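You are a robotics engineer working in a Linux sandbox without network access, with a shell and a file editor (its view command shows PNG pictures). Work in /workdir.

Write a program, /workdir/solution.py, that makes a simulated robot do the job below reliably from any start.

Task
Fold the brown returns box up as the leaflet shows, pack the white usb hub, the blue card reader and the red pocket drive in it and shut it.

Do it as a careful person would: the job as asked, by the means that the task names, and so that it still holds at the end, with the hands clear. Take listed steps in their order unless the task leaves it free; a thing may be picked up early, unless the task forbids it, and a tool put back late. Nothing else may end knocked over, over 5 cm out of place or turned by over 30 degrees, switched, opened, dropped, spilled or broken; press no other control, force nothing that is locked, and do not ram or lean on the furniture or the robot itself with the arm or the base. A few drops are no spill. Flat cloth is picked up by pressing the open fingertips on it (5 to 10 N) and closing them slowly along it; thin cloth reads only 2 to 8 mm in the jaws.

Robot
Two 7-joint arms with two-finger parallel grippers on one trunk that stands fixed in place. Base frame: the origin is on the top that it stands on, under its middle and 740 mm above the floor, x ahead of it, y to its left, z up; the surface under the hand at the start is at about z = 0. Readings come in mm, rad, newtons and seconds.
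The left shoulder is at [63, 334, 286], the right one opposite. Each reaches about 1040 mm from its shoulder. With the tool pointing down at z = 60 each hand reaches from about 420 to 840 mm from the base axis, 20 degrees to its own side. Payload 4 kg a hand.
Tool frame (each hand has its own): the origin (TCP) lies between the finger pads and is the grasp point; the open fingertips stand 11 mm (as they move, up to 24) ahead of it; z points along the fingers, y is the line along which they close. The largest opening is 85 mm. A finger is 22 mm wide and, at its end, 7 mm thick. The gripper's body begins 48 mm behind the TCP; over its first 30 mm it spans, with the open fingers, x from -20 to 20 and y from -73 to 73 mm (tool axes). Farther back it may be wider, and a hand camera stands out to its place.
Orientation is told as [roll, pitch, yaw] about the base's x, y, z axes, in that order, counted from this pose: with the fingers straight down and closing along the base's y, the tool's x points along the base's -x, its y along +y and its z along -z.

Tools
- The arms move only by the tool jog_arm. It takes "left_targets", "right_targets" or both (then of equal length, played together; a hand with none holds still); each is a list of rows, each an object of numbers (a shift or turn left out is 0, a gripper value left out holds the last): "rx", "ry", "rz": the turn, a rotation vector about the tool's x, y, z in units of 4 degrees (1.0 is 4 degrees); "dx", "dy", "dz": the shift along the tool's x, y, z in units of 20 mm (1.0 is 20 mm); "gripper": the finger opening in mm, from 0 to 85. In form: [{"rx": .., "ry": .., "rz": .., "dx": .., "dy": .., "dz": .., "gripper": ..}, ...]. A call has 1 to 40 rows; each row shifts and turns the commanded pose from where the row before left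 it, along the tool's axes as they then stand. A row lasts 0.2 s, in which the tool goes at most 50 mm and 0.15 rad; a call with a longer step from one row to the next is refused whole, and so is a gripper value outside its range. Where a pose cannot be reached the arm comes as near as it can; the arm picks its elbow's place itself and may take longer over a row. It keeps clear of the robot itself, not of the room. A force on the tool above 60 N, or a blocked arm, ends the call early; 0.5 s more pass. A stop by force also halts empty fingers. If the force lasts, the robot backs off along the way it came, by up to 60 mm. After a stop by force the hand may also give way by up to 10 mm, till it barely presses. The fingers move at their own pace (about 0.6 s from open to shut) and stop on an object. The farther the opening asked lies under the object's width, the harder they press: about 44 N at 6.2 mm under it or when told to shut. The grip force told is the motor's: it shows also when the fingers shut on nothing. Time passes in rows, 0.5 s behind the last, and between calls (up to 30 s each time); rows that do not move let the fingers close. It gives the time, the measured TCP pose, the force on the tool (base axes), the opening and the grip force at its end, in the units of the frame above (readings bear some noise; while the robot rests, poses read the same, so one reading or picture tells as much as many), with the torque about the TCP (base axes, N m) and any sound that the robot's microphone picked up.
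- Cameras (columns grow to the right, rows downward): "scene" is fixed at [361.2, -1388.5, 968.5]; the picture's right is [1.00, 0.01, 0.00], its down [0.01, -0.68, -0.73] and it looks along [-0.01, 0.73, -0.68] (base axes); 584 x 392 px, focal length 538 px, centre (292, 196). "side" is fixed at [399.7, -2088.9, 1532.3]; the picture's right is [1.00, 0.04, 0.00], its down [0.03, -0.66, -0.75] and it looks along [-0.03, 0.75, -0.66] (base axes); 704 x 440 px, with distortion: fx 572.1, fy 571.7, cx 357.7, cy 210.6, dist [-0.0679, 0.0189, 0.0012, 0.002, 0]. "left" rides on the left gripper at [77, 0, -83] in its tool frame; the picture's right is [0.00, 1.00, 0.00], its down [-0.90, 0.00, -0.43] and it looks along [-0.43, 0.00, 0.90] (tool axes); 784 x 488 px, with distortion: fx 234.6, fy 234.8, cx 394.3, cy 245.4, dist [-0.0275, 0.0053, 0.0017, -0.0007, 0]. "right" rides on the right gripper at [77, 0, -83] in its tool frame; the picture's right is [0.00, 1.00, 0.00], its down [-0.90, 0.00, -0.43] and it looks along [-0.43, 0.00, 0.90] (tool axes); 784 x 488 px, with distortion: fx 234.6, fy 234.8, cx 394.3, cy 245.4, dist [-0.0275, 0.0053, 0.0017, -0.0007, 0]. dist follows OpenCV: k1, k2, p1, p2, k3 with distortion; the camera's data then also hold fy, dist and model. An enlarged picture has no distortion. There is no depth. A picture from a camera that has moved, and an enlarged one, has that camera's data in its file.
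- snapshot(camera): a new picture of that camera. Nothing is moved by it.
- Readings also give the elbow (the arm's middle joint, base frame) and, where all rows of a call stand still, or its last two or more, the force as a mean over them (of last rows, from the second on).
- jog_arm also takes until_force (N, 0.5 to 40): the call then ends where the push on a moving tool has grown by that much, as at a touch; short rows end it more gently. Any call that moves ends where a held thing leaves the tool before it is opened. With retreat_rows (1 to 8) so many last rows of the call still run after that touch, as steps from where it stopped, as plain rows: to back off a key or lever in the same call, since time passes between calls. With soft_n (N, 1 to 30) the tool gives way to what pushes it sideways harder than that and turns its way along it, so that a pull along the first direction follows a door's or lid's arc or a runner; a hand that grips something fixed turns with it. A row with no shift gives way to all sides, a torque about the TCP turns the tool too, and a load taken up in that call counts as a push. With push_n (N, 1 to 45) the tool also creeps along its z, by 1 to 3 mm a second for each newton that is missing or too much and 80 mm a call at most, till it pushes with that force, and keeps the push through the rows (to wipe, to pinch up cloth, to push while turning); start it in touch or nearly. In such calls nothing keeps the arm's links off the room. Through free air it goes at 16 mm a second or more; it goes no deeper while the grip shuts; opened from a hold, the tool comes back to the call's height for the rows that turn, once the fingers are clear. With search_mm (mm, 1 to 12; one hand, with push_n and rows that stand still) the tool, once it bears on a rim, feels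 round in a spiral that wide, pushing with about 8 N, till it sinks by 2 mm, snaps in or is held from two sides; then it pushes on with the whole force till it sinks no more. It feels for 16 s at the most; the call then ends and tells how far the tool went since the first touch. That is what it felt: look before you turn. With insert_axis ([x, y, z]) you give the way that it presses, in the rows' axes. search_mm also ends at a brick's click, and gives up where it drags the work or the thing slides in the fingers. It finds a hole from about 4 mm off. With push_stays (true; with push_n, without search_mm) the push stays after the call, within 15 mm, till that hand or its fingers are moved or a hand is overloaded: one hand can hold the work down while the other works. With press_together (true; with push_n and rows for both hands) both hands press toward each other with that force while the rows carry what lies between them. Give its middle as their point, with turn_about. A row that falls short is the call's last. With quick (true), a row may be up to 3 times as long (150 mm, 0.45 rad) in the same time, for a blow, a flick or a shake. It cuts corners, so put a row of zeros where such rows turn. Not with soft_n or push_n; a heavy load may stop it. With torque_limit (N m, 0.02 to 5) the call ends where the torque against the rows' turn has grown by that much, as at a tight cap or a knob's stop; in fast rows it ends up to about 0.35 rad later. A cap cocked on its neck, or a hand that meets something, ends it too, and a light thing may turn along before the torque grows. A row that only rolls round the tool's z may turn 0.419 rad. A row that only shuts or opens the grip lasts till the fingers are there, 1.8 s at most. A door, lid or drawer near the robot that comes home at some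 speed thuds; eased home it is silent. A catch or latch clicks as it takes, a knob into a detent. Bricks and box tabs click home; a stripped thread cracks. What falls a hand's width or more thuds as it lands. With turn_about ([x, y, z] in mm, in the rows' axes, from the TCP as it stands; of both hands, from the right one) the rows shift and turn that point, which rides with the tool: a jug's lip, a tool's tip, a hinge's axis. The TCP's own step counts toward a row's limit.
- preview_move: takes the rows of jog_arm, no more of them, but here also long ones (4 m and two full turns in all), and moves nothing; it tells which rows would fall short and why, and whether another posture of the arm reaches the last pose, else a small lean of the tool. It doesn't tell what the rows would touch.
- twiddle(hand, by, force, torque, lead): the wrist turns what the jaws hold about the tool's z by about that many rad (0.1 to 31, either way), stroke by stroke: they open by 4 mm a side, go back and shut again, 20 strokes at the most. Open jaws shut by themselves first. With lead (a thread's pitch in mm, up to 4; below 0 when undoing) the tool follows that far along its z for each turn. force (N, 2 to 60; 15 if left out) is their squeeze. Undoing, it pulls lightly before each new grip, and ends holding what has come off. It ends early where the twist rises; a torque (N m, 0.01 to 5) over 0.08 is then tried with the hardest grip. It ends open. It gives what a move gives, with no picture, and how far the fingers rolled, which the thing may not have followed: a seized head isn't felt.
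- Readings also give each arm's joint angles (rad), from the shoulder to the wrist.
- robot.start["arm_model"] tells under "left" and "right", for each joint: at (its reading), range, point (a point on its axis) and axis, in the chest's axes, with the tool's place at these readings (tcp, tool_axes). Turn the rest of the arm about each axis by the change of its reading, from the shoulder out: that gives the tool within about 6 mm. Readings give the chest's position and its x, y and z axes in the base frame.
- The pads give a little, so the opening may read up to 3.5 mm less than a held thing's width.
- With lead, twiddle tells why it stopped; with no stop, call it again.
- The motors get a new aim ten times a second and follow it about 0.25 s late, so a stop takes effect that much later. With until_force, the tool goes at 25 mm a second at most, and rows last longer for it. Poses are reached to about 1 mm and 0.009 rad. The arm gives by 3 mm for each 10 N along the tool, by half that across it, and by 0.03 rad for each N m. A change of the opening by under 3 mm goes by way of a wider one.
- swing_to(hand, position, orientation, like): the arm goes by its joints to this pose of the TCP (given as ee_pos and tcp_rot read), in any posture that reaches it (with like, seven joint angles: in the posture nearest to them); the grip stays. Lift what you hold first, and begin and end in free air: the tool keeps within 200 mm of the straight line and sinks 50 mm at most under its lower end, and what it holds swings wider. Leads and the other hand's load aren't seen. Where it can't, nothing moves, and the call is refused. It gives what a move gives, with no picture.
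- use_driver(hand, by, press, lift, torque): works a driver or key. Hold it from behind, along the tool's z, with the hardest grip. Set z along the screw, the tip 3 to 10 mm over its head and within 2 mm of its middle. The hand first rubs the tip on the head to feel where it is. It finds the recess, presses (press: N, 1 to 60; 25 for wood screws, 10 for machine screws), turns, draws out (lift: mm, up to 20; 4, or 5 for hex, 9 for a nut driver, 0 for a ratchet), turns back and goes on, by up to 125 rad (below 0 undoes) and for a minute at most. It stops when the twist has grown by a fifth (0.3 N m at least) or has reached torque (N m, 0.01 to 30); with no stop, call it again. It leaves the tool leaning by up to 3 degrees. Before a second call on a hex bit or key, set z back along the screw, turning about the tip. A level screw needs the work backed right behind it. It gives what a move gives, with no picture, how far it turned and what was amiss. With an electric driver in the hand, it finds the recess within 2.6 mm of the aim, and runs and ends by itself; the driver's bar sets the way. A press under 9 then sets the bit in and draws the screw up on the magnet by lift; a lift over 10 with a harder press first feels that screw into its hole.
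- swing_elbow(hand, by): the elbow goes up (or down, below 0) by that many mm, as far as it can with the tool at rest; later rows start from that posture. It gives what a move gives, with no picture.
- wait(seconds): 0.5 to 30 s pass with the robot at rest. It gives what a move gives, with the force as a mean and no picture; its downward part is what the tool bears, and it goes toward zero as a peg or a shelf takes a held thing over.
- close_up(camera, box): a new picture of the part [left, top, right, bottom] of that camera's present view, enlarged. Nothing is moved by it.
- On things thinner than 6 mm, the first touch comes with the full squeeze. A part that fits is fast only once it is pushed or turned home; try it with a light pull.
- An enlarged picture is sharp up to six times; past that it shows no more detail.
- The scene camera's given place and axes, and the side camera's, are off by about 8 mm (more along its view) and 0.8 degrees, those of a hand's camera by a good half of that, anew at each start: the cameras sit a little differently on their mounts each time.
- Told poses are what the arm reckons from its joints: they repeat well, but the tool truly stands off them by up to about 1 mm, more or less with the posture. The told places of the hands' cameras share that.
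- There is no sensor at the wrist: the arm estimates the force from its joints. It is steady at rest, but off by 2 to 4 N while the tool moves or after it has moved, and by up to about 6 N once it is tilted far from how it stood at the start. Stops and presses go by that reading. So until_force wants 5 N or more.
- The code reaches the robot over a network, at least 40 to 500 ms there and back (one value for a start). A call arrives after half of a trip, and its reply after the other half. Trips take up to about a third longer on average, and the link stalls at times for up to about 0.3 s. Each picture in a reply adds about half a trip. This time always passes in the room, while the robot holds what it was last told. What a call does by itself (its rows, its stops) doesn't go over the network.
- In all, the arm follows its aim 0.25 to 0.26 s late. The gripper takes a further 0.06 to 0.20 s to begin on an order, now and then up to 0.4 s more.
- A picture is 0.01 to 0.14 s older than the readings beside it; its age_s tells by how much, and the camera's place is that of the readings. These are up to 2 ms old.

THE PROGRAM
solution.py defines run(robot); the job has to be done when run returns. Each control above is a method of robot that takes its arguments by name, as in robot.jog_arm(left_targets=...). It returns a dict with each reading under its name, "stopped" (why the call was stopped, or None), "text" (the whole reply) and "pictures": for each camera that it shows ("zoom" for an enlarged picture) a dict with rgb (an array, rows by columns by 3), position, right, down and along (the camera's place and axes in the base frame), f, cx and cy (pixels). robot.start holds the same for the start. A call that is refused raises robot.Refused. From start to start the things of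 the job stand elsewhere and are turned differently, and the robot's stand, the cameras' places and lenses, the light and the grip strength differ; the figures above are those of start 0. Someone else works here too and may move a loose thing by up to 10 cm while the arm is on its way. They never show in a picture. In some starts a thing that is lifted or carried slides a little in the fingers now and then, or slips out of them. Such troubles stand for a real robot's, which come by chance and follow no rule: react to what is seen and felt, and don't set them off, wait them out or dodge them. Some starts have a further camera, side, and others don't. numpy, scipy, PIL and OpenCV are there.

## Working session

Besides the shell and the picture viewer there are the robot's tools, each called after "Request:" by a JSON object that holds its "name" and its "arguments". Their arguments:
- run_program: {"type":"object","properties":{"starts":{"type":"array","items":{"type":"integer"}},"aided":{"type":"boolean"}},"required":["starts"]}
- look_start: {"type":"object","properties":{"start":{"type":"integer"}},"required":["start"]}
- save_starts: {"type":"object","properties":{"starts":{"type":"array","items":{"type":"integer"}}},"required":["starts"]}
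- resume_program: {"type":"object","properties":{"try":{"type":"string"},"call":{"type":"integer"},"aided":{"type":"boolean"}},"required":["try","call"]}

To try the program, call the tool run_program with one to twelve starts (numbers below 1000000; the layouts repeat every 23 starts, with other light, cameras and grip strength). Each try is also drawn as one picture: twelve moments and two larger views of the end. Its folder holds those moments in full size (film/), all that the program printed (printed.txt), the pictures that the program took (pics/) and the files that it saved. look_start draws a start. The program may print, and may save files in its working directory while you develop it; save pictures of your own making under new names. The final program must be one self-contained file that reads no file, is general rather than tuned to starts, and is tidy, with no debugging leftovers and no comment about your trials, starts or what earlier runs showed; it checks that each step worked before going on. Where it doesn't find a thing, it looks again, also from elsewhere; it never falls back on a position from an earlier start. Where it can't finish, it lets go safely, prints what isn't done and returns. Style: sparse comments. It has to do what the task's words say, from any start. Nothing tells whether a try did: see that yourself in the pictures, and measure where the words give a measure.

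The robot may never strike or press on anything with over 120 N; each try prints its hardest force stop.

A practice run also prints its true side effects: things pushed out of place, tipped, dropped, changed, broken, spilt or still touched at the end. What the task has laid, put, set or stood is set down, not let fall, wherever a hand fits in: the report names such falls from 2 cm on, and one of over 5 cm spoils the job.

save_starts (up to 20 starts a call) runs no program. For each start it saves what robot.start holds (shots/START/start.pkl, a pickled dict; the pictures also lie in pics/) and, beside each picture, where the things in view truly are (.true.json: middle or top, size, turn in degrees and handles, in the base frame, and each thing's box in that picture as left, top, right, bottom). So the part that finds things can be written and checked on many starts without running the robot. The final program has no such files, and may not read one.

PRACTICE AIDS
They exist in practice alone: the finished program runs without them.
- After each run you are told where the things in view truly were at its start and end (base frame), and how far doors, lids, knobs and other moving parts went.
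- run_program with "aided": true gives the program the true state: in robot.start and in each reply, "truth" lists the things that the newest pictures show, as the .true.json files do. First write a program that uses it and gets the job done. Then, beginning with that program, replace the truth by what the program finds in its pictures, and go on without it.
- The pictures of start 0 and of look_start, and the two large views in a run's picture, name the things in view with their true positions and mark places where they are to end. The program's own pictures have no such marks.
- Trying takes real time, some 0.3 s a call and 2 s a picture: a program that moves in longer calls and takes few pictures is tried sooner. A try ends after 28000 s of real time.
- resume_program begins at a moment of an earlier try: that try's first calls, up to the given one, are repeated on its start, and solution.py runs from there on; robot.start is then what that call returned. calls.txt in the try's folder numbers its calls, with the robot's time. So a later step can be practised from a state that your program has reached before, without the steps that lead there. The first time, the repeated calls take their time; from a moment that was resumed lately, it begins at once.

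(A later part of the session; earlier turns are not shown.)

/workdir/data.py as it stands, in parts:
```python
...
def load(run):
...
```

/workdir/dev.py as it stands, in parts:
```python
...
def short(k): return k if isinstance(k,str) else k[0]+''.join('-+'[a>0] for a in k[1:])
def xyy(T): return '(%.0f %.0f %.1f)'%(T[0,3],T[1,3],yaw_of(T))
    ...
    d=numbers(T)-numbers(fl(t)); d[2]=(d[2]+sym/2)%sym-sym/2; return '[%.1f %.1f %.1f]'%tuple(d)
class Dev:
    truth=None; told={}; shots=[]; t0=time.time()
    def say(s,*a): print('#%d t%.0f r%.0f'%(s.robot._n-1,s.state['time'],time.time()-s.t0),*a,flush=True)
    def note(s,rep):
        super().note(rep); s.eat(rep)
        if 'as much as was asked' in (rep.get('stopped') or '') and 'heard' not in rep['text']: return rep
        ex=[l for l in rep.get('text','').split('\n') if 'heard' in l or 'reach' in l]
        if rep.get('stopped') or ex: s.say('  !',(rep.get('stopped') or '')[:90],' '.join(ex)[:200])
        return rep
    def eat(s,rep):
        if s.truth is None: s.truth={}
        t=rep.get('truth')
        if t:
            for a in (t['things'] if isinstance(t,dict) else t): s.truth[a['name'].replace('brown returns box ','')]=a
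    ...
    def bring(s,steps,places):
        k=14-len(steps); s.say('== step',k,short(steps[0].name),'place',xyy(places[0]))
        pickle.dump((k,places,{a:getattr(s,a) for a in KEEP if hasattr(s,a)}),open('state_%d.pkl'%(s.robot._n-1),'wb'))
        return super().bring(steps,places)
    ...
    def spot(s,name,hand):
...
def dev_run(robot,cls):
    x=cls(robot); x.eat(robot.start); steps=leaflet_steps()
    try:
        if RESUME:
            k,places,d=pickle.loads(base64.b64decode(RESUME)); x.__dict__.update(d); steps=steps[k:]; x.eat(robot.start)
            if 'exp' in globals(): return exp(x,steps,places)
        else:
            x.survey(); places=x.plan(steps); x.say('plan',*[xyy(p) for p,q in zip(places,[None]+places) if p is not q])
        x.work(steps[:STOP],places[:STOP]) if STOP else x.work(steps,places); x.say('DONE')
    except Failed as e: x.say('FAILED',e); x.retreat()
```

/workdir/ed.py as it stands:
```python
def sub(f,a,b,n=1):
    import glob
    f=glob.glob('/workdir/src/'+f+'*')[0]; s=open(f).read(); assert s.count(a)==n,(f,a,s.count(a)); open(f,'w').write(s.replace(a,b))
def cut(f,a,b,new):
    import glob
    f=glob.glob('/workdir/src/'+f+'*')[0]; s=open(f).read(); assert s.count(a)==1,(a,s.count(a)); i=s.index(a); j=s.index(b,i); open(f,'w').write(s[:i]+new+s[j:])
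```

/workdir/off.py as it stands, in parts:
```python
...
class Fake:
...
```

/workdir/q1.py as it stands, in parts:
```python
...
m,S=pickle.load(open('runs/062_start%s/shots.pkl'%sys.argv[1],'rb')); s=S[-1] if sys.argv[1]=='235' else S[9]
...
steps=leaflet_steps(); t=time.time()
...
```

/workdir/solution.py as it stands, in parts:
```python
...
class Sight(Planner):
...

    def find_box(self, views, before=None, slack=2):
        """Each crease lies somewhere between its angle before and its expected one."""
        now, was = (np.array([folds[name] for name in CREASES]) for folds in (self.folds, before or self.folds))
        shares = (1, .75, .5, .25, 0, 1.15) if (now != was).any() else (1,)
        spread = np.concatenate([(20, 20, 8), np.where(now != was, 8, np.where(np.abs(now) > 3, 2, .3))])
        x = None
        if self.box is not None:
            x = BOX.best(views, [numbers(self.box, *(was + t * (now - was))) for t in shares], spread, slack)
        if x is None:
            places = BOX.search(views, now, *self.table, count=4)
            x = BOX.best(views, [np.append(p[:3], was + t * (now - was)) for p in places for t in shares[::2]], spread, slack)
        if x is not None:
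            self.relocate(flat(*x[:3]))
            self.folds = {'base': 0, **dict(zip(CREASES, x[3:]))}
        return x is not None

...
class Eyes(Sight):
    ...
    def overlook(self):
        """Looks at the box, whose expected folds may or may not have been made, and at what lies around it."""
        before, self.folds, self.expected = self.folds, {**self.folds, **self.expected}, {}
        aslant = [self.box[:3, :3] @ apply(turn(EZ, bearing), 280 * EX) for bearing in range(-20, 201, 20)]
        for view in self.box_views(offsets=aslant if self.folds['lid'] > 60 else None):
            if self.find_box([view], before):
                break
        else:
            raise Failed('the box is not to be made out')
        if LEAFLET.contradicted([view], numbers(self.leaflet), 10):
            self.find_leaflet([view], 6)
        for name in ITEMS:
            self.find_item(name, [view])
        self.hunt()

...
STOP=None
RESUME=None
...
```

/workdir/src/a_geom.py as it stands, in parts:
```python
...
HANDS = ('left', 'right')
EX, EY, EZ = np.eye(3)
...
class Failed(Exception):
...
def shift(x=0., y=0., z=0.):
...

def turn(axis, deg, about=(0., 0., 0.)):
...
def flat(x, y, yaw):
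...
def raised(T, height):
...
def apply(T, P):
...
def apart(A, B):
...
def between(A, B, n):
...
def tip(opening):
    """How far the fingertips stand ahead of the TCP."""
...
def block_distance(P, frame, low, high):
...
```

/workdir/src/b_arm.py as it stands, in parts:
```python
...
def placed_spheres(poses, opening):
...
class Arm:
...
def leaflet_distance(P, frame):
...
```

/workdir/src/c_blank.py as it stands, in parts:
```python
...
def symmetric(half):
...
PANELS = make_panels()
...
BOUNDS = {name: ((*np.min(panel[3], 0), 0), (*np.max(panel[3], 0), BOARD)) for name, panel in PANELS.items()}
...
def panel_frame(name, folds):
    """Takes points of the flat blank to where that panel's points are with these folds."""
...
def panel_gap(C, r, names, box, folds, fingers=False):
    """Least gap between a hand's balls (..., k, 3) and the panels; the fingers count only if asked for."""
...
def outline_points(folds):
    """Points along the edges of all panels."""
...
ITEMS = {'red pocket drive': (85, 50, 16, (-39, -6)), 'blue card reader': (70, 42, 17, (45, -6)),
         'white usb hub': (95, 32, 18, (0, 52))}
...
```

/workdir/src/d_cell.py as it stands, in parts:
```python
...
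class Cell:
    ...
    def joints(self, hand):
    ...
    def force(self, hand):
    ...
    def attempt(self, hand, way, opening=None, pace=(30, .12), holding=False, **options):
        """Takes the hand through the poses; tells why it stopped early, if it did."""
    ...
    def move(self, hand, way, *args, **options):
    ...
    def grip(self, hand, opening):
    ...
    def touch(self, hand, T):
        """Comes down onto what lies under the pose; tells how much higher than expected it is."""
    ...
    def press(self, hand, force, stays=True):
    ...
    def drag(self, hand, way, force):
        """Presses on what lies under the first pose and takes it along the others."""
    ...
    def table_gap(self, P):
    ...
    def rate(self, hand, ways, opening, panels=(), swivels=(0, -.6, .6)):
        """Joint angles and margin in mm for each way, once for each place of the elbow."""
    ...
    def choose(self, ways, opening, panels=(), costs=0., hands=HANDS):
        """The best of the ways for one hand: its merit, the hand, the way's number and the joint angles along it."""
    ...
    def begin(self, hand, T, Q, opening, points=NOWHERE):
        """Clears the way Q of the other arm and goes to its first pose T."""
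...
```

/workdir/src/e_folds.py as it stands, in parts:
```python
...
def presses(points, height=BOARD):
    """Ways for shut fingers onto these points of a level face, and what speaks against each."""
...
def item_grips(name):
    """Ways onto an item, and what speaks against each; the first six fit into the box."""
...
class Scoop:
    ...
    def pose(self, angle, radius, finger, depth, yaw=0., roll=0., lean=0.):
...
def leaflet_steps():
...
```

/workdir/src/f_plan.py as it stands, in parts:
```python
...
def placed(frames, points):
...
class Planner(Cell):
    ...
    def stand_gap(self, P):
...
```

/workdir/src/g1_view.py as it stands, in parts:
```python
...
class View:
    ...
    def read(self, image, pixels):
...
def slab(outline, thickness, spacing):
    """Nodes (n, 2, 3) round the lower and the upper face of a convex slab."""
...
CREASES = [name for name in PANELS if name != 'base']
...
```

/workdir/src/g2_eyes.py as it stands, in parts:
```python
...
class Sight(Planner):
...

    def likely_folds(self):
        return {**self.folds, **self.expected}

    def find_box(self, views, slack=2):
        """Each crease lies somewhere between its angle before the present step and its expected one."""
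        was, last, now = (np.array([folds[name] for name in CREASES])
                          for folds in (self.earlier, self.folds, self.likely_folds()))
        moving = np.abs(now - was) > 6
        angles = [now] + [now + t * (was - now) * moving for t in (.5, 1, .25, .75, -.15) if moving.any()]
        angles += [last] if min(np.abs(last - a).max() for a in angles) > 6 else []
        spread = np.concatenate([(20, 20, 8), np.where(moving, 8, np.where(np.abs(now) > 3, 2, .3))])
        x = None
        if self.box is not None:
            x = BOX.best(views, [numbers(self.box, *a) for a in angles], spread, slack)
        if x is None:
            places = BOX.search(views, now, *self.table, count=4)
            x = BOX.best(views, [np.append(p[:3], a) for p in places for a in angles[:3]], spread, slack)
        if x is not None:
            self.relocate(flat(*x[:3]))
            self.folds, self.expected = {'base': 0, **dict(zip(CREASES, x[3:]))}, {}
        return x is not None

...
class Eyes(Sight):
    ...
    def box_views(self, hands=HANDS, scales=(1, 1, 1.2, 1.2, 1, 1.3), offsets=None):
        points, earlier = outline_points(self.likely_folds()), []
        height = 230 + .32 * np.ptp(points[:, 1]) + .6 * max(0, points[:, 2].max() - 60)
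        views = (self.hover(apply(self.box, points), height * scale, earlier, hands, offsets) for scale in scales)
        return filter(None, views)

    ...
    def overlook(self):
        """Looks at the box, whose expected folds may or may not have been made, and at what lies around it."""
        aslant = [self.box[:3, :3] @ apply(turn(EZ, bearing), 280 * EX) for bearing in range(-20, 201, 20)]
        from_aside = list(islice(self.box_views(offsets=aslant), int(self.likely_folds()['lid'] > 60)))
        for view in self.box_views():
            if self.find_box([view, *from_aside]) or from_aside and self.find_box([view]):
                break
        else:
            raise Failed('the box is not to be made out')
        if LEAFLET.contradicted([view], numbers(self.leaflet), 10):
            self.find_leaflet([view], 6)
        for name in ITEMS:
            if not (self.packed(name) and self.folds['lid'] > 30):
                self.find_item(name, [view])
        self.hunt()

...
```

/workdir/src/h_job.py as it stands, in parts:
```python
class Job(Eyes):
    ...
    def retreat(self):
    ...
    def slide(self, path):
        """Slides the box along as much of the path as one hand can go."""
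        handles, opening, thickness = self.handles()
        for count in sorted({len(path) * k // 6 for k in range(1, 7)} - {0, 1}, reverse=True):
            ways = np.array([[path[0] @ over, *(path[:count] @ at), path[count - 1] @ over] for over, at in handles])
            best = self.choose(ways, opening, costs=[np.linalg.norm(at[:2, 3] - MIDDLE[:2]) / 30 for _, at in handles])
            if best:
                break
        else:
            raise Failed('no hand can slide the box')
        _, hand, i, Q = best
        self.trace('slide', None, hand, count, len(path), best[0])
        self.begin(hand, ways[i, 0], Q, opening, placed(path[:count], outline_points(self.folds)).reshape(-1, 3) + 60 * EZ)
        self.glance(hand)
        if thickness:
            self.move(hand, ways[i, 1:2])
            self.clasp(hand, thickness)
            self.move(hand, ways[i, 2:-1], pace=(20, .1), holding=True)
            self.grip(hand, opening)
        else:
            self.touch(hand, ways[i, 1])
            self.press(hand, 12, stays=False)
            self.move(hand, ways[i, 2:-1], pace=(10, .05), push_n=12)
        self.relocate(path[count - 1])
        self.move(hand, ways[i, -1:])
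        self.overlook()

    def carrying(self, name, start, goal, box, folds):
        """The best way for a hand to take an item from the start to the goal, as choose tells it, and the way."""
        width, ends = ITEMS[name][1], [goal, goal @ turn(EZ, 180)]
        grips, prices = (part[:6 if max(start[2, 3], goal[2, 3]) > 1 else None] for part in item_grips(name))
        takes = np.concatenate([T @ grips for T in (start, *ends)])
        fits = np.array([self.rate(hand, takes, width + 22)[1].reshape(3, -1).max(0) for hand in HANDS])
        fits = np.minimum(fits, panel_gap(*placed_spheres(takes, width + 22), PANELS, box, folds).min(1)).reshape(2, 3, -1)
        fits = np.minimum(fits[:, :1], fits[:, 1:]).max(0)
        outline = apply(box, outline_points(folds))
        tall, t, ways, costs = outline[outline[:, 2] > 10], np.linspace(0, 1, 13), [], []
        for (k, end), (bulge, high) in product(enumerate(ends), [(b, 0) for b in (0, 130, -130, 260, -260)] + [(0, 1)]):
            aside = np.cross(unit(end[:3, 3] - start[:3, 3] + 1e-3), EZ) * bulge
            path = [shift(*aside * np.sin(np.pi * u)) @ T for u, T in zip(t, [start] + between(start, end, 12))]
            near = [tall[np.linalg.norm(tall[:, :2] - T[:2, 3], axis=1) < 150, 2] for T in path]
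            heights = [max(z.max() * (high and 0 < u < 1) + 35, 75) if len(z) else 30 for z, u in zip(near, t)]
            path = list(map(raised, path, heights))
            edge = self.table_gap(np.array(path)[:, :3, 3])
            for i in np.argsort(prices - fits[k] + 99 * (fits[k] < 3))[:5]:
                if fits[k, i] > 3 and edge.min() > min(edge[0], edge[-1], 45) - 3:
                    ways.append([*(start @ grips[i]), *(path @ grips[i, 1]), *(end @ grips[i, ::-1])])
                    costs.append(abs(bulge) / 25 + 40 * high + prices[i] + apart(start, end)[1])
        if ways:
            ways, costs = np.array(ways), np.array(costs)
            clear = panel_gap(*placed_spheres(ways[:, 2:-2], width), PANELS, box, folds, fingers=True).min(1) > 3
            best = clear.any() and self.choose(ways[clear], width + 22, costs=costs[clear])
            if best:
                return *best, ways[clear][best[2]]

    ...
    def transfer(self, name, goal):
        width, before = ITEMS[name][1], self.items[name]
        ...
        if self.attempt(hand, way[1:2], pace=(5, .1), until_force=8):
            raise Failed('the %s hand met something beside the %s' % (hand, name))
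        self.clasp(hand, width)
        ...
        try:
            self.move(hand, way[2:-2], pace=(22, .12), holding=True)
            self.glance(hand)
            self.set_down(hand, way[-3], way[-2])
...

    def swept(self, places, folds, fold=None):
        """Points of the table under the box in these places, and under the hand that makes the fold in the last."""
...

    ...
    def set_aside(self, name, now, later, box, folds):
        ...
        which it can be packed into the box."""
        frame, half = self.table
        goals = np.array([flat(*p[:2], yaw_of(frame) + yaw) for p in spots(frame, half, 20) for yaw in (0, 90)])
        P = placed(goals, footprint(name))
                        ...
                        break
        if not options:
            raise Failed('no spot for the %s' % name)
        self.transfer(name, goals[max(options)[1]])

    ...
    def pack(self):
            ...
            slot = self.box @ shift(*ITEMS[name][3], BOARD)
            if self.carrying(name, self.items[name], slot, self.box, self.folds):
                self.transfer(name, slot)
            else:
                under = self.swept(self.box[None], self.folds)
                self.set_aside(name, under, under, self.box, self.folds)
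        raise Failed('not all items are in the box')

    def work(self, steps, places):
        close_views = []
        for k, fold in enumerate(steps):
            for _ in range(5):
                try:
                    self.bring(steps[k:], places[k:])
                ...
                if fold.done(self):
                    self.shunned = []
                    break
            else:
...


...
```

```bash
cd /workdir; python3 - <<'E'
from ed import *
sub('g2',"""    def likely_folds(self):
        return {**self.folds, **self.expected}

""","")
sub('g2',"def find_box(self, views, slack=2):","def find_box(self, views, before=None, slack=2):")
sub('g2',"(self.earlier, self.folds, self.likely_folds()))","(self.earlier, before or self.folds, self.folds))")
sub('g2',"self.folds, self.expected = {'base': 0, **dict(zip(CREASES, x[3:]))}, {}","self.folds = {'base': 0, **dict(zip(CREASES, x[3:]))}")
sub('g2',"outline_points(self.likely_folds())","outline_points(self.folds)")
sub('g2',"self.likely_folds()['lid']","self.folds['lid']")
sub('g2',"        aslant = [","        before, self.folds, self.expected = self.folds, {**self.folds, **self.expected}, {}\n        aslant = [")
sub('g2',"self.find_box([view, *from_aside]) or from_aside and self.find_box([view])","self.find_box([view, *from_aside], before) or from_aside and self.find_box([view], before)")
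sub('h_',"""        for k, fold in enumerate(steps):
            for _ in range(5):""","""        for k, fold in enumerate(steps):
            self.earlier, self.shunned = self.folds, []
            for _ in range(6):""")
sub('h_',"""                    self.shunned = []
""","")
sub('h_',"""            self.touch(hand, ways[i, 1])
            self.press(hand, 12, stays=False)
            self.move(hand, ways[i, 2:-1], pace=(10, .05), push_n=12)
""","""            self.drag(hand, ways[i, 1:-1], 12)
""")
cut('h_',"    def carrying(self","        outline = apply(box, outline_points(folds))",'''    def around(self, name, P, box, folds):
        """Distances from the points to each panel and to each of the other items."""
        blocks = [(box @ panel_frame(panel, folds), *BOUNDS[panel]) for panel in PANELS]
        for item in set(self.items) - {name}:
            length, width, height, _ = ITEMS[item]
            blocks.append((self.items[item], (-length / 2, -width / 2, 0), (length / 2, width / 2, height)))
        return np.array([block_distance(P, *block) for block in blocks])

    def grip_margins(self, name, place, box, folds, picking=True):
        """For each hand and each grip on an item in this place; to pick it, the fingers need room beside it."""
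        width, takes = ITEMS[name][1], place @ item_grips(name)[0]
        reach = [self.rate(hand, takes, width + 22)[1].reshape(3, -1).max(0) for hand in HANDS]
        margins = np.minimum(reach, panel_gap(*placed_spheres(takes, width + 22), PANELS, box, folds).min(1))
        fingers = placed(takes[:, 1], np.array([(0, s * (width / 2 + out), tip(width) - 13) for s in (1, -1) for out in (4, 15)]))
        return np.where(picking & (self.around(name, fingers, box, folds).min((0, 2)) < 10), -9, margins)

    def carrying(self, name, start, goal, box, folds):
        """The best way for a hand to take an item from the start to the goal, as choose tells it, and the way."""
        width, ends, (grips, prices) = ITEMS[name][1], [goal, goal @ turn(EZ, 180)], item_grips(name)
        at_start = self.grip_margins(name, start, box, folds)
        if max(start[2, 3], goal[2, 3]) > 1 and folds['back'] > 20:
            at_start[:, 6:] = -9
        fits = np.array([np.minimum(at_start, self.grip_margins(name, end, box, folds, False)).max(0) for end in ends])
''')
sub('h_',"""            self.move(hand, way[2:-2], pace=(22, .12), holding=True)
            self.glance""","""            for part in np.array_split(way[2:-2], 3):
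                self.move(hand, part, pace=(22, .12), holding=True)
            self.glance""")
sub('h_',"""            raise Failed('the %s hand met something beside""","""            self.shunned.append((hand, Q[0]))
            raise Failed('the %s hand met something beside""")
sub('h_',"""    def swept(self""",'''    def nudge(self, name, goals=None):
        """Drags an item by its top to one of the goals; by default, to where the fingers can get round it."""
        (length, width, height, _), start = ITEMS[name], self.items[name]
        eases = [0]
        if goals is None:
            goals = [start @ shift(*apply(turn(EZ, bearing), far * EX)) for far in (40, 75, 115) for bearing in range(0, 360, 30)]
            eases = [self.grip_margins(name, T, self.box, self.folds).max() - apart(start, T)[0] / 12 for T in goals]
        core = slab(symmetric([(length / 2 - 5, 5 - width / 2), (length / 2 - 5, width / 2 - 5)]), 2, 6)[:, 1]
        grips, prices = map(np.array, presses([(0, 0), (length / 4, 0), (-length / 4, 0)], height))
        options = []
        for ease, goal in sorted(zip(eases, goals), key=lambda pair: -pair[0]):
            path = np.array([start] + between(start, shift(*goal[:3, 3] - start[:3, 3]) @ start, 12))
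            P = placed(path, core)
            gaps = np.array([*self.around(name, P, self.box, self.folds), self.stand_gap(P), self.table_gap(P) - 10,
                             leaflet_distance(P, self.leaflet) - 20]).min(-1)
            if len(options) < 6 and (gaps > np.minimum(gaps[:, :1], 14) - 2.5).all():
                ways = np.array([[start @ over, *(path[::4] @ on), path[-1] @ over] for over, on in grips])
                best = self.choose(ways, 0, PANELS, prices)
                if best:
                    options.append((ease + min(best[0], 10) / 2, best[1], best[3], ways[best[2]], path[-1]))
        if not options:
            raise Failed('the hands cannot get at the %s' % name)
        _, hand, Q, way, end = max(options, key=lambda option: option[0])
        self.trace('nudge', None, name, hand, start[:2, 3], end[:2, 3], way[1, :3, 2] * 10)
        self.begin(hand, way[0], Q, 60)
        if self.spot(name, hand):
            self.grip(hand, 0)
            self.drag(hand, shift(*self.items[name][:3, 3] - start[:3, 3]) @ way[1:-1], 9)
            self.items[name] = end
            self.move(hand, [raised(self.aim[hand], 20), way[-1]], [0, 60])
            self.spot(name, hand)

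    def swept(self''')
sub('h_',"""        frame, half = self.table
        goals = np.array([flat(""","""        if self.grip_margins(name, self.items[name], self.box, self.folds).max() < 6:
            return self.nudge(name)
        frame, half = self.table
        goals = np.array([flat(""")
sub('h_',"""        if not options:
            raise Failed('no spot for the %s' % name)
        self.transfer(name, goals[max(options)[1]])""","""        if options:
            self.transfer(name, goals[max(options)[1]])
        else:
            self.nudge(name)""")
sub('h_',"""            if self.carrying(name, self.items[name], slot, self.box, self.folds):
                self.transfer(name, slot)
""","""            if self.carrying(name, self.items[name], slot, self.box, self.folds):
                self.transfer(name, slot)
            elif apart(self.items[name], slot)[0] < 40:
                self.nudge(name, [slot])
""")
E
python3 - <<'E'
import re
s=open('/workdir/m').read()
a=s.index("    res=None"); b=s.index("    src+='class X")
s=s[:a]+'''    res={}
    for x in a:
        if '@' in x:
            d,c=x.split('@'); d='runs/'+d
            t=[float(l.split()[1]) for l in open(d+'/calls.txt') if l.split()[0]==c][0]
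            res[t]=base64.b64encode(open(glob.glob(d+'/**/state_%s.pkl'%c,recursive=True)[0],'rb').read()).decode()
    stop=[int(x[5:]) for x in a if x.startswith('stop=')]
    src+=open('dev.py').read()+'\\nPEEK=%r\\nSTOP=%r\\nRESUME=%r\\n'%('peek' in a,(stop+[None])[0],res)
'''+s[b:]
open('/workdir/m','w').write(s)
s=open('/workdir/dev.py').read()
s=s.replace("base64.b64decode(RESUME)","base64.b64decode(RESUME[min(RESUME,key=lambda t:abs(t-robot.start['time']))])")
s=s.replace("x.__dict__.update(d); steps=steps[k:]","x.__dict__.update(d); x.earlier=x.folds; steps=steps[k:]")
s=s.replace("k=14-len(steps);","k=NAMES.index(steps[0].name);").replace("x=cls(robot); x.eat(robot.start); steps=leaflet_steps()","x=cls(robot); x.eat(robot.start); steps=leaflet_steps(); NAMES[:]=[f.name for f in steps]")
s=s.replace("class Dev:","NAMES=[]\nnp.set_printoptions(legacy='1.25')\nclass Dev:")
s=s.replace("x.work(steps[:STOP],places[:STOP]) if STOP else x.work(steps,places); x.say('DONE')","x.stop=STOP and NAMES.index(steps[0].name)+STOP; x.work(steps,places); x.say('DONE')")
s=s.replace("s.say('== step',k,short(steps[0].name),'place',xyy(places[0]))","s.say('== step',k,short(steps[0].name),'place',xyy(places[0]))\n        if k==getattr(s,'stop',None): raise SystemExit")
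s=s.replace("    except Failed as e: x.say('FAILED',e); x.retreat()","    except Failed as e: x.say('FAILED',e); x.retreat()\n    except SystemExit: x.say('STOP')\n    x.say('memory',__import__('resource').getrusage(0).ru_maxrss//1000,'cpu %.0f'%time.process_time())")
s=s.replace("    def eat(s,rep):","""    def attempt(s,hand,way,*a,**k):
        way=list(way); a0=s.aim[hand]; r=super().attempt(hand,way,*a,**k); d=apart(way[-1],s.pose(hand))
        if not r and 'push_n' not in k and d[0]>4 and np.linalg.norm(s.force(hand))<4: s.say('    drift %.1f mm %.1f deg'%(d[0],np.degrees(d[1])),'over %.0f mm %.0f deg'%(apart(a0,way[-1])[0],np.degrees(apart(a0,way[-1])[1])),traceback.extract_stack()[-3].name,s.joints(hand))
        return r
    def eat(s,rep):""")
open('/workdir/dev.py','w').write(s)
E
cat > q3.py <<'E'
from p3 import *
import resource
class J(Job):
    def trace(s,*a): print(*a); raise SystemExit
for r,c in ((232,31),(240,59),(238,497),(238,600)):
    d='runs/062_start%d/'%r; m,S=pickle.load(open(d+'shots.pkl','rb')); k,places,st=pickle.load(open(d+'state_%d.pkl'%c,'rb'))
    x=J(Fake(0)); x.arms={h:Arm(m[h],(0,.2,285.8)) for h in HANDS}; x.state.update([s for s in S if s['n']<=c][-1]['state']); x.__dict__.update(st)
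    print(r,c,{n[:4]:round(x.grip_margins(n,T,x.box,x.folds).max()) for n,T in x.items.items()}); steps=leaflet_steps()[k:]; t=time.time()
    try: x.bring(steps,places); x.pack()
    except SystemExit: pass
    except Failed as e: print('F',e)
    print(round(time.time()-t),resource.getrusage(0).ru_maxrss//1000)
E
OMP_NUM_THREADS=1 python3 q3.py & OMP_NUM_THREADS=1 python3 q1.py 235 2>&1 | cut -c1-150 | head -3; wait
```

```text
232 31 {'red ': 35, 'whit': 35, 'blue': 33}
transfer None white usb hub right [ 456.2 -651.8] [ 559.6 -783.8]
25 164
240 59 {'red ': 35, 'blue': 35, 'whit': -2}
F the hands cannot get at the white usb hub
24 167
238 497 {'blue': -9, 'whit': 35, 'red ': -9}
nudge None red pocket drive right [ 518.5 -260.2] [ 553.7 -279.2] [  0.   0. -10.]
9 167
120.97807288169861 [array([ 405., -242.,   67.]), array([ 357., -215.,   52.]), array([ 379., -291.,   30.])] 178.144
[22, 27, 33, 35, 35, 33, 27, 25, 35, 33, 28, 33, 32, 25]
         41534250 function calls (41528392 primitive calls) in 120.978 secondsTraceback (most recent call last):
  File "/workdir/q3.py", line 6, in <module>
    d='runs/062_start%d/'%r; m,S=pickle.load(open(d+'shots.pkl','rb')); k,places,st=pickle.load(open(d+'state_%d.pkl'%c,'rb'))
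                                                                                                ~~~~^^^^^^^^^^^^^^^^^^^^^^^^^
FileNotFoundError: [Errno 2] No such file or directory: 'runs/062_start238/state_600.pkl'
```

```bash
cd /workdir; ls; ls src bak; wc -l src/*; cat m
```

```text
__pycache__
bak
data.py
dev.py
dry.py
e1.py
ed.py
geo.py
kin.py
lay.png
lay2.py
lg
m
mk.sh
mont.py
off.py
ops.py
ortho.py
p1.py
p10.py
p2.py
p3.py
p4.py
p5.py
p6.py
p7.py
p8.py
p9.py
pics
q1.py
q2.py
q3.py
runs
shots
solution.py
src
start0
t.py
t2.py
t3.py
t4.py
truth.py
v
xlib.py
bak:
dev_055.py
ops_047.py
ops_053.py
ops_055.py
src_060
src_061

src:
a_geom.py
b_arm.py
c_blank.py
d_cell.py
e_folds.py
f_plan.py
g1_view.py
g2_eyes.py
h_job.py
  101 src/a_geom.py
  112 src/b_arm.py
   81 src/c_blank.py
  263 src/d_cell.py
  406 src/e_folds.py
  141 src/f_plan.py
  219 src/g1_view.py
  230 src/g2_eyes.py
  346 src/h_job.py
 1899 total
#!/usr/bin/env python3
"""m [truth|eyes|final] [peek] [try call]: builds solution.py"""
import sys,glob,re,base64,py_compile,os
os.chdir('/workdir'); a=sys.argv[1:]
src=''.join(open(f).read() for f in sorted(glob.glob('src/*.py')))
if a[0]=='final':
    src=re.sub(r'^ *(job|self)\.trace\(.*\n','',src,flags=re.M)
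else:
    res={}
    for x in a:
        if '@' in x:
            d,c=x.split('@'); d='runs/'+d
            t=[float(l.split()[1]) for l in open(d+'/calls.txt') if l.split()[0]==c][0]
            res[t]=base64.b64encode(open(glob.glob(d+'/**/state_%s.pkl'%c,recursive=True)[0],'rb').read()).decode()
    stop=[int(x[5:]) for x in a if x.startswith('stop=')]
    src+=open('dev.py').read()+'\nPEEK=%r\nSTOP=%r\nRESUME=%r\n'%('peek' in a,(stop+[None])[0],res)
    src+='class X(Dev,Job): pass\ndef run(robot): dev_run(robot,X)\n'
    if 'exp' in a: src+=open('e1.py').read()
open('solution.py','w').write(src); py_compile.compile('solution.py',doraise=True)
```

```bash
cd /workdir; cat src/h_job.py
```

```text
class Job(Eyes):
    def pin(self, hand, T, force):
        """Holds the card down with shut fingers, which would creep aside if the arm's give were not allowed for."""
        self.touch(hand, T)
        z = T[:3, 2]
        soft = .3 + .8 * (1 - z[2] ** 2)
        force = min(force, 17 / soft)
        self.move(hand, [shift(*.8 * force * (.8 * z[2] * z * (1, 1, 0) - soft * EZ)) @ self.aim[hand]], pace=(3, .1))
        while self.press(hand, force):
            force -= 5
            if force < 12:
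                raise Failed('the %s hand cannot hold the card down' % hand)

    def clasp(self, hand, width):
        held = self.grip(hand, 0)
        self.trace('clasp', hand)
        if not max(width - 6, .8) < held < width + 5:
            raise Failed('the %s hand holds %.0f mm in place of %.0f' % (hand, held, width))

    def scoop(self, hand, frame, scoop, first, last, preload=6):
        """Pushes a panel round from the first angle to the last; tells its crease's frame as it was felt."""
        frame = raised(frame, self.touch(hand, frame @ scoop.at_edge(-scoop.outside)))
        if first > scoop.lifted + 3:
            first, lag = max(first - 10, scoop.lifted), 3
            self.move(hand, [frame @ shift(15) @ scoop.push(first), frame @ scoop.push(first, lag)], pace=(8, .1))
        else:
            first, inset, lag = scoop.lifted, 0, 0
            self.move(hand, [raised(frame @ scoop.at_edge(-scoop.outside), .3), raised(frame @ scoop.at_edge(0), -.5)],
                      pace=(3, .1))
            while lag < preload:
                inset += preload + 1.5 - lag
                if inset > preload + 16:
                    raise Failed('the %s hand feels no edge' % hand)
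                self.move(hand, [raised(frame @ scoop.at_edge(inset), -2)], pace=(2.5, .1))
                lag = frame[:3, 0] @ (self.pose(hand)[:3, 3] - self.aim[hand][:3, 3])
            self.trace('edge', hand, inset, lag)
            frame = frame @ shift(lag - inset)
            self.move(hand, [frame @ T for T in scoop.lift(lag)], pace=(2, .03))
        self.move(hand, [frame @ scoop.push(a, lag) for a in np.linspace(first, last, 2 + int((last - first) / 5))[1:]],
                  pace=(6, .05))
        return frame

    def make(self, fold):
        margin, *choice = self.team(fold, self.box)
        if margin <= 0:
            raise Failed('the hands cannot get at the box where it lies')
        hand, i, Q, hold, H = choice
        holder = other(hand)
        self.trace('team', None, margin, hand, i, hold[-1][:3, 3], hold[-1][:3, 2] * 10)
        self.travel_both({hand: (self.box @ fold.ways[i, 0], Q[0]), holder: (self.box @ hold[0], H[0])})
        self.grip(hand, fold.opening)
        self.grip(holder, fold.hold_opening)
        self.glance(holder)
        seen = self.glance(hand)
        fold.take_hold(self, holder, self.box @ hold)
        self.box = self.glance(hand) @ inv(seen) @ self.box
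        self.expected = fold.result
        fold.perform(self, hand, fold.variants[i])
        fold.let_go(self, holder)

    def retreat(self):
        for hand in sorted(HANDS, key=lambda h: self.asked[h] == 0 and self.opening(h) < 1):
            self.aim[hand] = self.pose(hand)
            if self.aim[hand][2, 3] < 130:
                if self.asked[hand] == 0 and self.opening(hand) > 1:
                    self.attempt(hand, [self.aim[hand]], min(85, self.opening(hand) + 18))
                self.attempt(hand, [raised(self.aim[hand], 130 - self.aim[hand][2, 3])], pace=(12, .1))

    def handles(self):
        """Ways to take hold of the box, the opening for them, and the thickness between the fingers."""
        if self.folds['inner'] > 80:
            return wall_grips((0, 45, -45), (0, 25, -25))[0], 35, 9.5
        walls = [s for s in (1, -1) if self.folds['side', s] > 80]
        if walls:
            poses = [panel_frame(('side', s), self.folds) @ turn(EZ, lean, (s * 150, y, 0)) @
                     tool((s * 158, y, BOARD / 2), -s * EX, spin * EY)
                     for s in walls for y in (0, 35, -35) for lean in (0, 20, -20) for spin in (1, -1)]
            return [[T @ shift(z=-75), T] for T in poses], 35, BOARD
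        poses = [touching((0, y, BOARD), leaning(0, 0, spin), -EZ, 85) for y in (40, -30, -120, 110, 200)
                 for spin in range(0, 360, 45)]
        return [[raised(T, 110), T] for T in poses], 85, 0

    def slide(self, path):
        """Slides the box along as much of the path as one hand can go."""
        handles, opening, thickness = self.handles()
        for count in sorted({len(path) * k // 6 for k in range(1, 7)} - {0, 1}, reverse=True):
            ways = np.array([[path[0] @ over, *(path[:count] @ at), path[count - 1] @ over] for over, at in handles])
            best = self.choose(ways, opening, costs=[np.linalg.norm(at[:2, 3] - MIDDLE[:2]) / 30 for _, at in handles])
            if best:
                break
        else:
            raise Failed('no hand can slide the box')
        _, hand, i, Q = best
        self.trace('slide', None, hand, count, len(path), best[0])
        self.begin(hand, ways[i, 0], Q, opening, placed(path[:count], outline_points(self.folds)).reshape(-1, 3) + 60 * EZ)
        self.glance(hand)
        if thickness:
            self.move(hand, ways[i, 1:2])
            self.clasp(hand, thickness)
            self.move(hand, ways[i, 2:-1], pace=(20, .1), holding=True)
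            self.grip(hand, opening)
        else:
            self.drag(hand, ways[i, 1:-1], 12)
        self.relocate(path[count - 1])
        self.move(hand, ways[i, -1:])
        self.overlook()

    def around(self, name, P, box, folds):
        """Distances from the points to each panel and to each of the other items."""
        blocks = [(box @ panel_frame(panel, folds), *BOUNDS[panel]) for panel in PANELS]
        for item in set(self.items) - {name}:
            length, width, height, _ = ITEMS[item]
            blocks.append((self.items[item], (-length / 2, -width / 2, 0), (length / 2, width / 2, height)))
        return np.array([block_distance(P, *block) for block in blocks])

    def grip_margins(self, name, place, box, folds, picking=True):
        """For each hand and each grip on an item in this place; to pick it, the fingers need room beside it."""
        width, takes = ITEMS[name][1], place @ item_grips(name)[0]
        reach = [self.rate(hand, takes, width + 22)[1].reshape(3, -1).max(0) for hand in HANDS]
        margins = np.minimum(reach, panel_gap(*placed_spheres(takes, width + 22), PANELS, box, folds).min(1))
        fingers = placed(takes[:, 1], np.array([(0, s * (width / 2 + out), tip(width) - 13) for s in (1, -1) for out in (4, 15)]))
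        return np.where(picking & (self.around(name, fingers, box, folds).min((0, 2)) < 10), -9, margins)

    def carrying(self, name, start, goal, box, folds):
        """The best way for a hand to take an item from the start to the goal, as choose tells it, and the way."""
        width, ends, (grips, prices) = ITEMS[name][1], [goal, goal @ turn(EZ, 180)], item_grips(name)
        at_start = self.grip_margins(name, start, box, folds)
        if max(start[2, 3], goal[2, 3]) > 1 and folds['back'] > 20:
            at_start[:, 6:] = -9
        fits = np.array([np.minimum(at_start, self.grip_margins(name, end, box, folds, False)).max(0) for end in ends])
        outline = apply(box, outline_points(folds))
        tall, t, ways, costs = outline[outline[:, 2] > 10], np.linspace(0, 1, 13), [], []
        for (k, end), (bulge, high) in product(enumerate(ends), [(b, 0) for b in (0, 130, -130, 260, -260)] + [(0, 1)]):
            aside = np.cross(unit(end[:3, 3] - start[:3, 3] + 1e-3), EZ) * bulge
            path = [shift(*aside * np.sin(np.pi * u)) @ T for u, T in zip(t, [start] + between(start, end, 12))]
            near = [tall[np.linalg.norm(tall[:, :2] - T[:2, 3], axis=1) < 150, 2] for T in path]
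            heights = [max(z.max() * (high and 0 < u < 1) + 35, 75) if len(z) else 30 for z, u in zip(near, t)]
            path = list(map(raised, path, heights))
            edge = self.table_gap(np.array(path)[:, :3, 3])
            for i in np.argsort(prices - fits[k] + 99 * (fits[k] < 3))[:5]:
                if fits[k, i] > 3 and edge.min() > min(edge[0], edge[-1], 45) - 3:
                    ways.append([*(start @ grips[i]), *(path @ grips[i, 1]), *(end @ grips[i, ::-1])])
                    costs.append(abs(bulge) / 25 + 40 * high + prices[i] + apart(start, end)[1])
        if ways:
            ways, costs = np.array(ways), np.array(costs)
            clear = panel_gap(*placed_spheres(ways[:, 2:-2], width), PANELS, box, folds, fingers=True).min(1) > 3
            best = clear.any() and self.choose(ways[clear], width + 22, costs=costs[clear])
            if best:
                return *best, ways[clear][best[2]]

    def set_down(self, hand, over, T):
        """Lowers what the hand holds, and tries a little to the side where it meets something too early."""
        for aside in (0, 7, -7, 14, -14, 0):
            along = shift(*unit(T[:3, 0] * (1, 1, 0)) * aside)
            self.move(hand, [along @ over], holding=True)
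            stopped = self.attempt(hand, [along @ raised(T, -3)], pace=(4, .1), holding=True, until_force=5)
            self.trace('down', hand, aside, stopped and stopped[:40])
            if self.pose(hand)[2, 3] < T[2, 3] + 11 or 'left the tool' in (stopped or ''):
                return
            self.move(hand, [along @ over], holding=True)
        raise Failed('there is no room to set the item down')

    def transfer(self, name, goal):
        width, before = ITEMS[name][1], self.items[name]
        _, hand, _, Q, way = self.carrying(name, before, goal, self.box, self.folds)
        self.trace('transfer', None, name, hand, before[:2, 3], goal[:2, 3])
        self.begin(hand, way[0], Q, width + 22)
        if not self.spot(name, hand):
            return
        way[:3] = self.items[name] @ inv(before) @ way[:3]
        self.move(hand, [way[0], raised(way[1], 25)])
        if self.attempt(hand, way[1:2], pace=(5, .1), until_force=8):
            self.shunned.append((hand, Q[0]))
            raise Failed('the %s hand met something beside the %s' % (hand, name))
        self.clasp(hand, width)
        in_hand = inv(self.aim[hand]) @ self.items[name]
        try:
            for part in np.array_split(way[2:-2], 3):
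                self.move(hand, part, pace=(22, .12), holding=True)
            self.glance(hand)
            self.set_down(hand, way[-3], way[-2])
        except Failed as trouble:
            print('Trouble:', trouble)
            if self.opening(hand) > width - 6:
                passed = np.argmin([apart(T, self.pose(hand))[0] for T in way[2:-2]])
                self.move(hand, way[2 + passed:1:-1], pace=(22, .12), holding=True)
                self.set_down(hand, way[2], way[1])
        self.items[name] = raised(flat(*numbers(self.aim[hand] @ in_hand)), goal[2, 3])
        self.grip(hand, width + 10)
        self.leave(hand, 35)
        self.spot(name, hand)
        if np.linalg.norm(self.items[name][:2, 3] - goal[:2, 3]) > 25 or all(map(self.packed, ITEMS)):
            self.overlook()

    def nudge(self, name, goals=None):
        """Drags an item by its top to one of the goals; by default, to where the fingers can get round it."""
        (length, width, height, _), start = ITEMS[name], self.items[name]
        eases = [0]
        if goals is None:
            goals = [start @ shift(*apply(turn(EZ, bearing), far * EX)) for far in (40, 75, 115) for bearing in range(0, 360, 30)]
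            eases = [self.grip_margins(name, T, self.box, self.folds).max() - apart(start, T)[0] / 12 for T in goals]
        core = slab(symmetric([(length / 2 - 5, 5 - width / 2), (length / 2 - 5, width / 2 - 5)]), 2, 6)[:, 1]
        grips, prices = map(np.array, presses([(0, 0), (length / 4, 0), (-length / 4, 0)], height))
        options = []
        for ease, goal in sorted(zip(eases, goals), key=lambda pair: -pair[0]):
            path = np.array([start] + between(start, shift(*goal[:3, 3] - start[:3, 3]) @ start, 12))
            P = placed(path, core)
            gaps = np.array([*self.around(name, P, self.box, self.folds), self.stand_gap(P), self.table_gap(P) - 10,
                             leaflet_distance(P, self.leaflet) - 20]).min(-1)
            if len(options) < 6 and (gaps > np.minimum(gaps[:, :1], 14) - 2.5).all():
                ways = np.array([[start @ over, *(path[::4] @ on), path[-1] @ over] for over, on in grips])
                best = self.choose(ways, 0, PANELS, prices)
                if best:
                    options.append((ease + min(best[0], 10) / 2, best[1], best[3], ways[best[2]], path[-1]))
        if not options:
            raise Failed('the hands cannot get at the %s' % name)
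        _, hand, Q, way, end = max(options, key=lambda option: option[0])
        self.trace('nudge', None, name, hand, start[:2, 3], end[:2, 3], way[1, :3, 2] * 10)
        self.begin(hand, way[0], Q, 60)
        if self.spot(name, hand):
            self.grip(hand, 0)
            self.drag(hand, shift(*self.items[name][:3, 3] - start[:3, 3]) @ way[1:-1], 9)
            self.items[name] = end
            self.move(hand, [raised(self.aim[hand], 20), way[-1]], [0, 60])
            self.spot(name, hand)

    def swept(self, places, folds, fold=None):
        """Points of the table under the box in these places, and under the hand that makes the fold in the last."""
        edge = np.concatenate([apply(panel_frame(name, folds), part[:, 0]) for name, part in CARD])
        points = [placed(places, MIDDLE + k * (edge - MIDDLE)).reshape(-1, 3) for k in (1, .7, .4)]
        if fold:
            C, r = placed_spheres(places[-1] @ fold.ways, fold.opening)
            points += [(C + r[:, None] * apply(turn(EZ, a), EX))[C[..., 2] < r + 25] for a in range(0, 360, 45)]
        return np.concatenate(points)[:, :2]

    def coming(self, steps, places):
        """Points of the table that will be needed once the box is in the first of the places."""
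        points = []
        for fold, place, after in zip(steps, places, places[1:] + places[-1:]):
            points.append(self.swept(place[None], fold.folds, fold))
            if after is not place:
                folds = {**fold.folds, **fold.result}
                points.append(self.swept(self.box_path(place, after, folds), folds))
        return np.concatenate(points)

    def set_aside(self, name, now, later, box, folds):
        """Takes an item clear of the points needed now; if possible, also of those needed later, and to a spot from
        which it can be packed into the box."""
        if self.grip_margins(name, self.items[name], self.box, self.folds).max() < 6:
            return self.nudge(name)
        frame, half = self.table
        goals = np.array([flat(*p[:2], yaw_of(frame) + yaw) for p in spots(frame, half, 20) for yaw in (0, 90)])
        P = placed(goals, footprint(name))
        others = np.concatenate([apply(T, footprint(n)) for n, T in self.items.items() if n != name])
        free = np.min([cKDTree(now).query(P[..., :2])[0] - 18, cKDTree(others).query(P)[0] - 35, self.table_gap(P) - 15,
                       leaflet_distance(P, self.leaflet) - 45, self.stand_gap(P) - 25], (0, 2))
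        goals, P, free = goals[free > 0], P[free > 0], free[free > 0]
        upright = (goals[:, None, None] @ item_grips(name)[0][:2]).reshape(-1, 2, 4, 4)
        ease = np.max([self.rate(hand, upright, 70, swivels=(0,))[1].reshape(-1, 2) for hand in HANDS], (0, 2))
        lasting, middle = cKDTree(np.vstack([now, later])).query(P[..., :2])[0].min(1), goals[:, :3, 3]
        merit = np.interp(lasting, (10, 18, 35), (0, 500, 700)) + np.interp(ease, (-9, 5, 30), (0, 600, 900)) + \
            8 * np.minimum(free, 20) - np.linalg.norm(middle - self.items[name][:3, 3], axis=1)
        slot, tried, options = box @ shift(*ITEMS[name][3], BOARD), [np.linalg.norm(middle - self.items[name][:3, 3], axis=1)], []
        for i in np.argsort(-merit):
            if len(tried) < 50 and min(far[i] for far in tried) > 40 + len(tried):
                tried.append(np.linalg.norm(middle - middle[i], axis=1))
                there = self.carrying(name, self.items[name], goals[i], self.box, self.folds)
                if there:
                    onward = (self.carrying(name, goals[i], slot, box, folds) or [-99])[0]
                    options.append((merit[i] / 20 + there[0] + onward, i))
                    if min(there[0], onward) > 0:
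                        break
        if options:
            self.transfer(name, goals[max(options)[1]])
        else:
            self.nudge(name)

    def bring(self, steps, places):
        """Clears the items out of the way and slides the box to its place for the first of the steps."""
        wanted = min(self.team(steps[0], places[0])[0] - 4, 15)
        for _ in range(14):
            off = self.distance(self.box, places[0])
            there = off < 12 or off < 45 and self.team(steps[0], self.box)[0] > wanted
            path = self.box[None] if there else self.box_path(self.box, places[0], self.folds)
            now = self.swept(path, self.folds, steps[0])
            room = {name: cKDTree(now).query(apply(T, footprint(name))[:, :2])[0].min()
                    for name, T in self.items.items() if not self.packed(name)}
            if min(room.values(), default=99) < 10:
                self.set_aside(min(room, key=room.get), now, self.coming(steps, places), places[-1], steps[-1].folds)
            elif there:
                return
            else:
                self.slide(path)
        raise Failed('the box does not get to its place')

    def pack(self):
        for _ in range(10):
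            name = next((name for name in ITEMS if not self.packed(name)), None)
            if name is None:
                return
            slot = self.box @ shift(*ITEMS[name][3], BOARD)
            if self.carrying(name, self.items[name], slot, self.box, self.folds):
                self.transfer(name, slot)
            elif apart(self.items[name], slot)[0] < 40:
                self.nudge(name, [slot])
            else:
                under = self.swept(self.box[None], self.folds)
                self.set_aside(name, under, under, self.box, self.folds)
        raise Failed('not all items are in the box')

    def work(self, steps, places):
        close_views = []
        for k, fold in enumerate(steps):
            self.earlier, self.shunned = self.folds, []
            for _ in range(6):
                try:
                    self.bring(steps[k:], places[k:])
                    close_views = close_views or self.calibrate((1, 1, .6, .6))
                    if fold is steps[-1]:
                        self.pack()
                    self.make(fold)
                except Failed as trouble:
                    print('Trouble:', trouble)
                    self.retreat()
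                self.overlook()
                if fold.done(self):
                    break
            else:
                raise Failed('the %s is not folded' % (fold.name,))


def run(robot):
    job, steps = Job(robot), leaflet_steps()
    try:
        job.survey()
        job.work(steps, job.plan(steps))
    except (Failed, robot.Refused) as trouble:
        with suppress(robot.Refused):
            job.retreat()
        print('The job is not done:', trouble)
        print('Not folded:', [fold.name for fold in steps if not fold.done(job)])
        print('Not packed:', [name for name in ITEMS if not job.packed(name)])
    else:
        print('The box is folded, packed and shut.')
```

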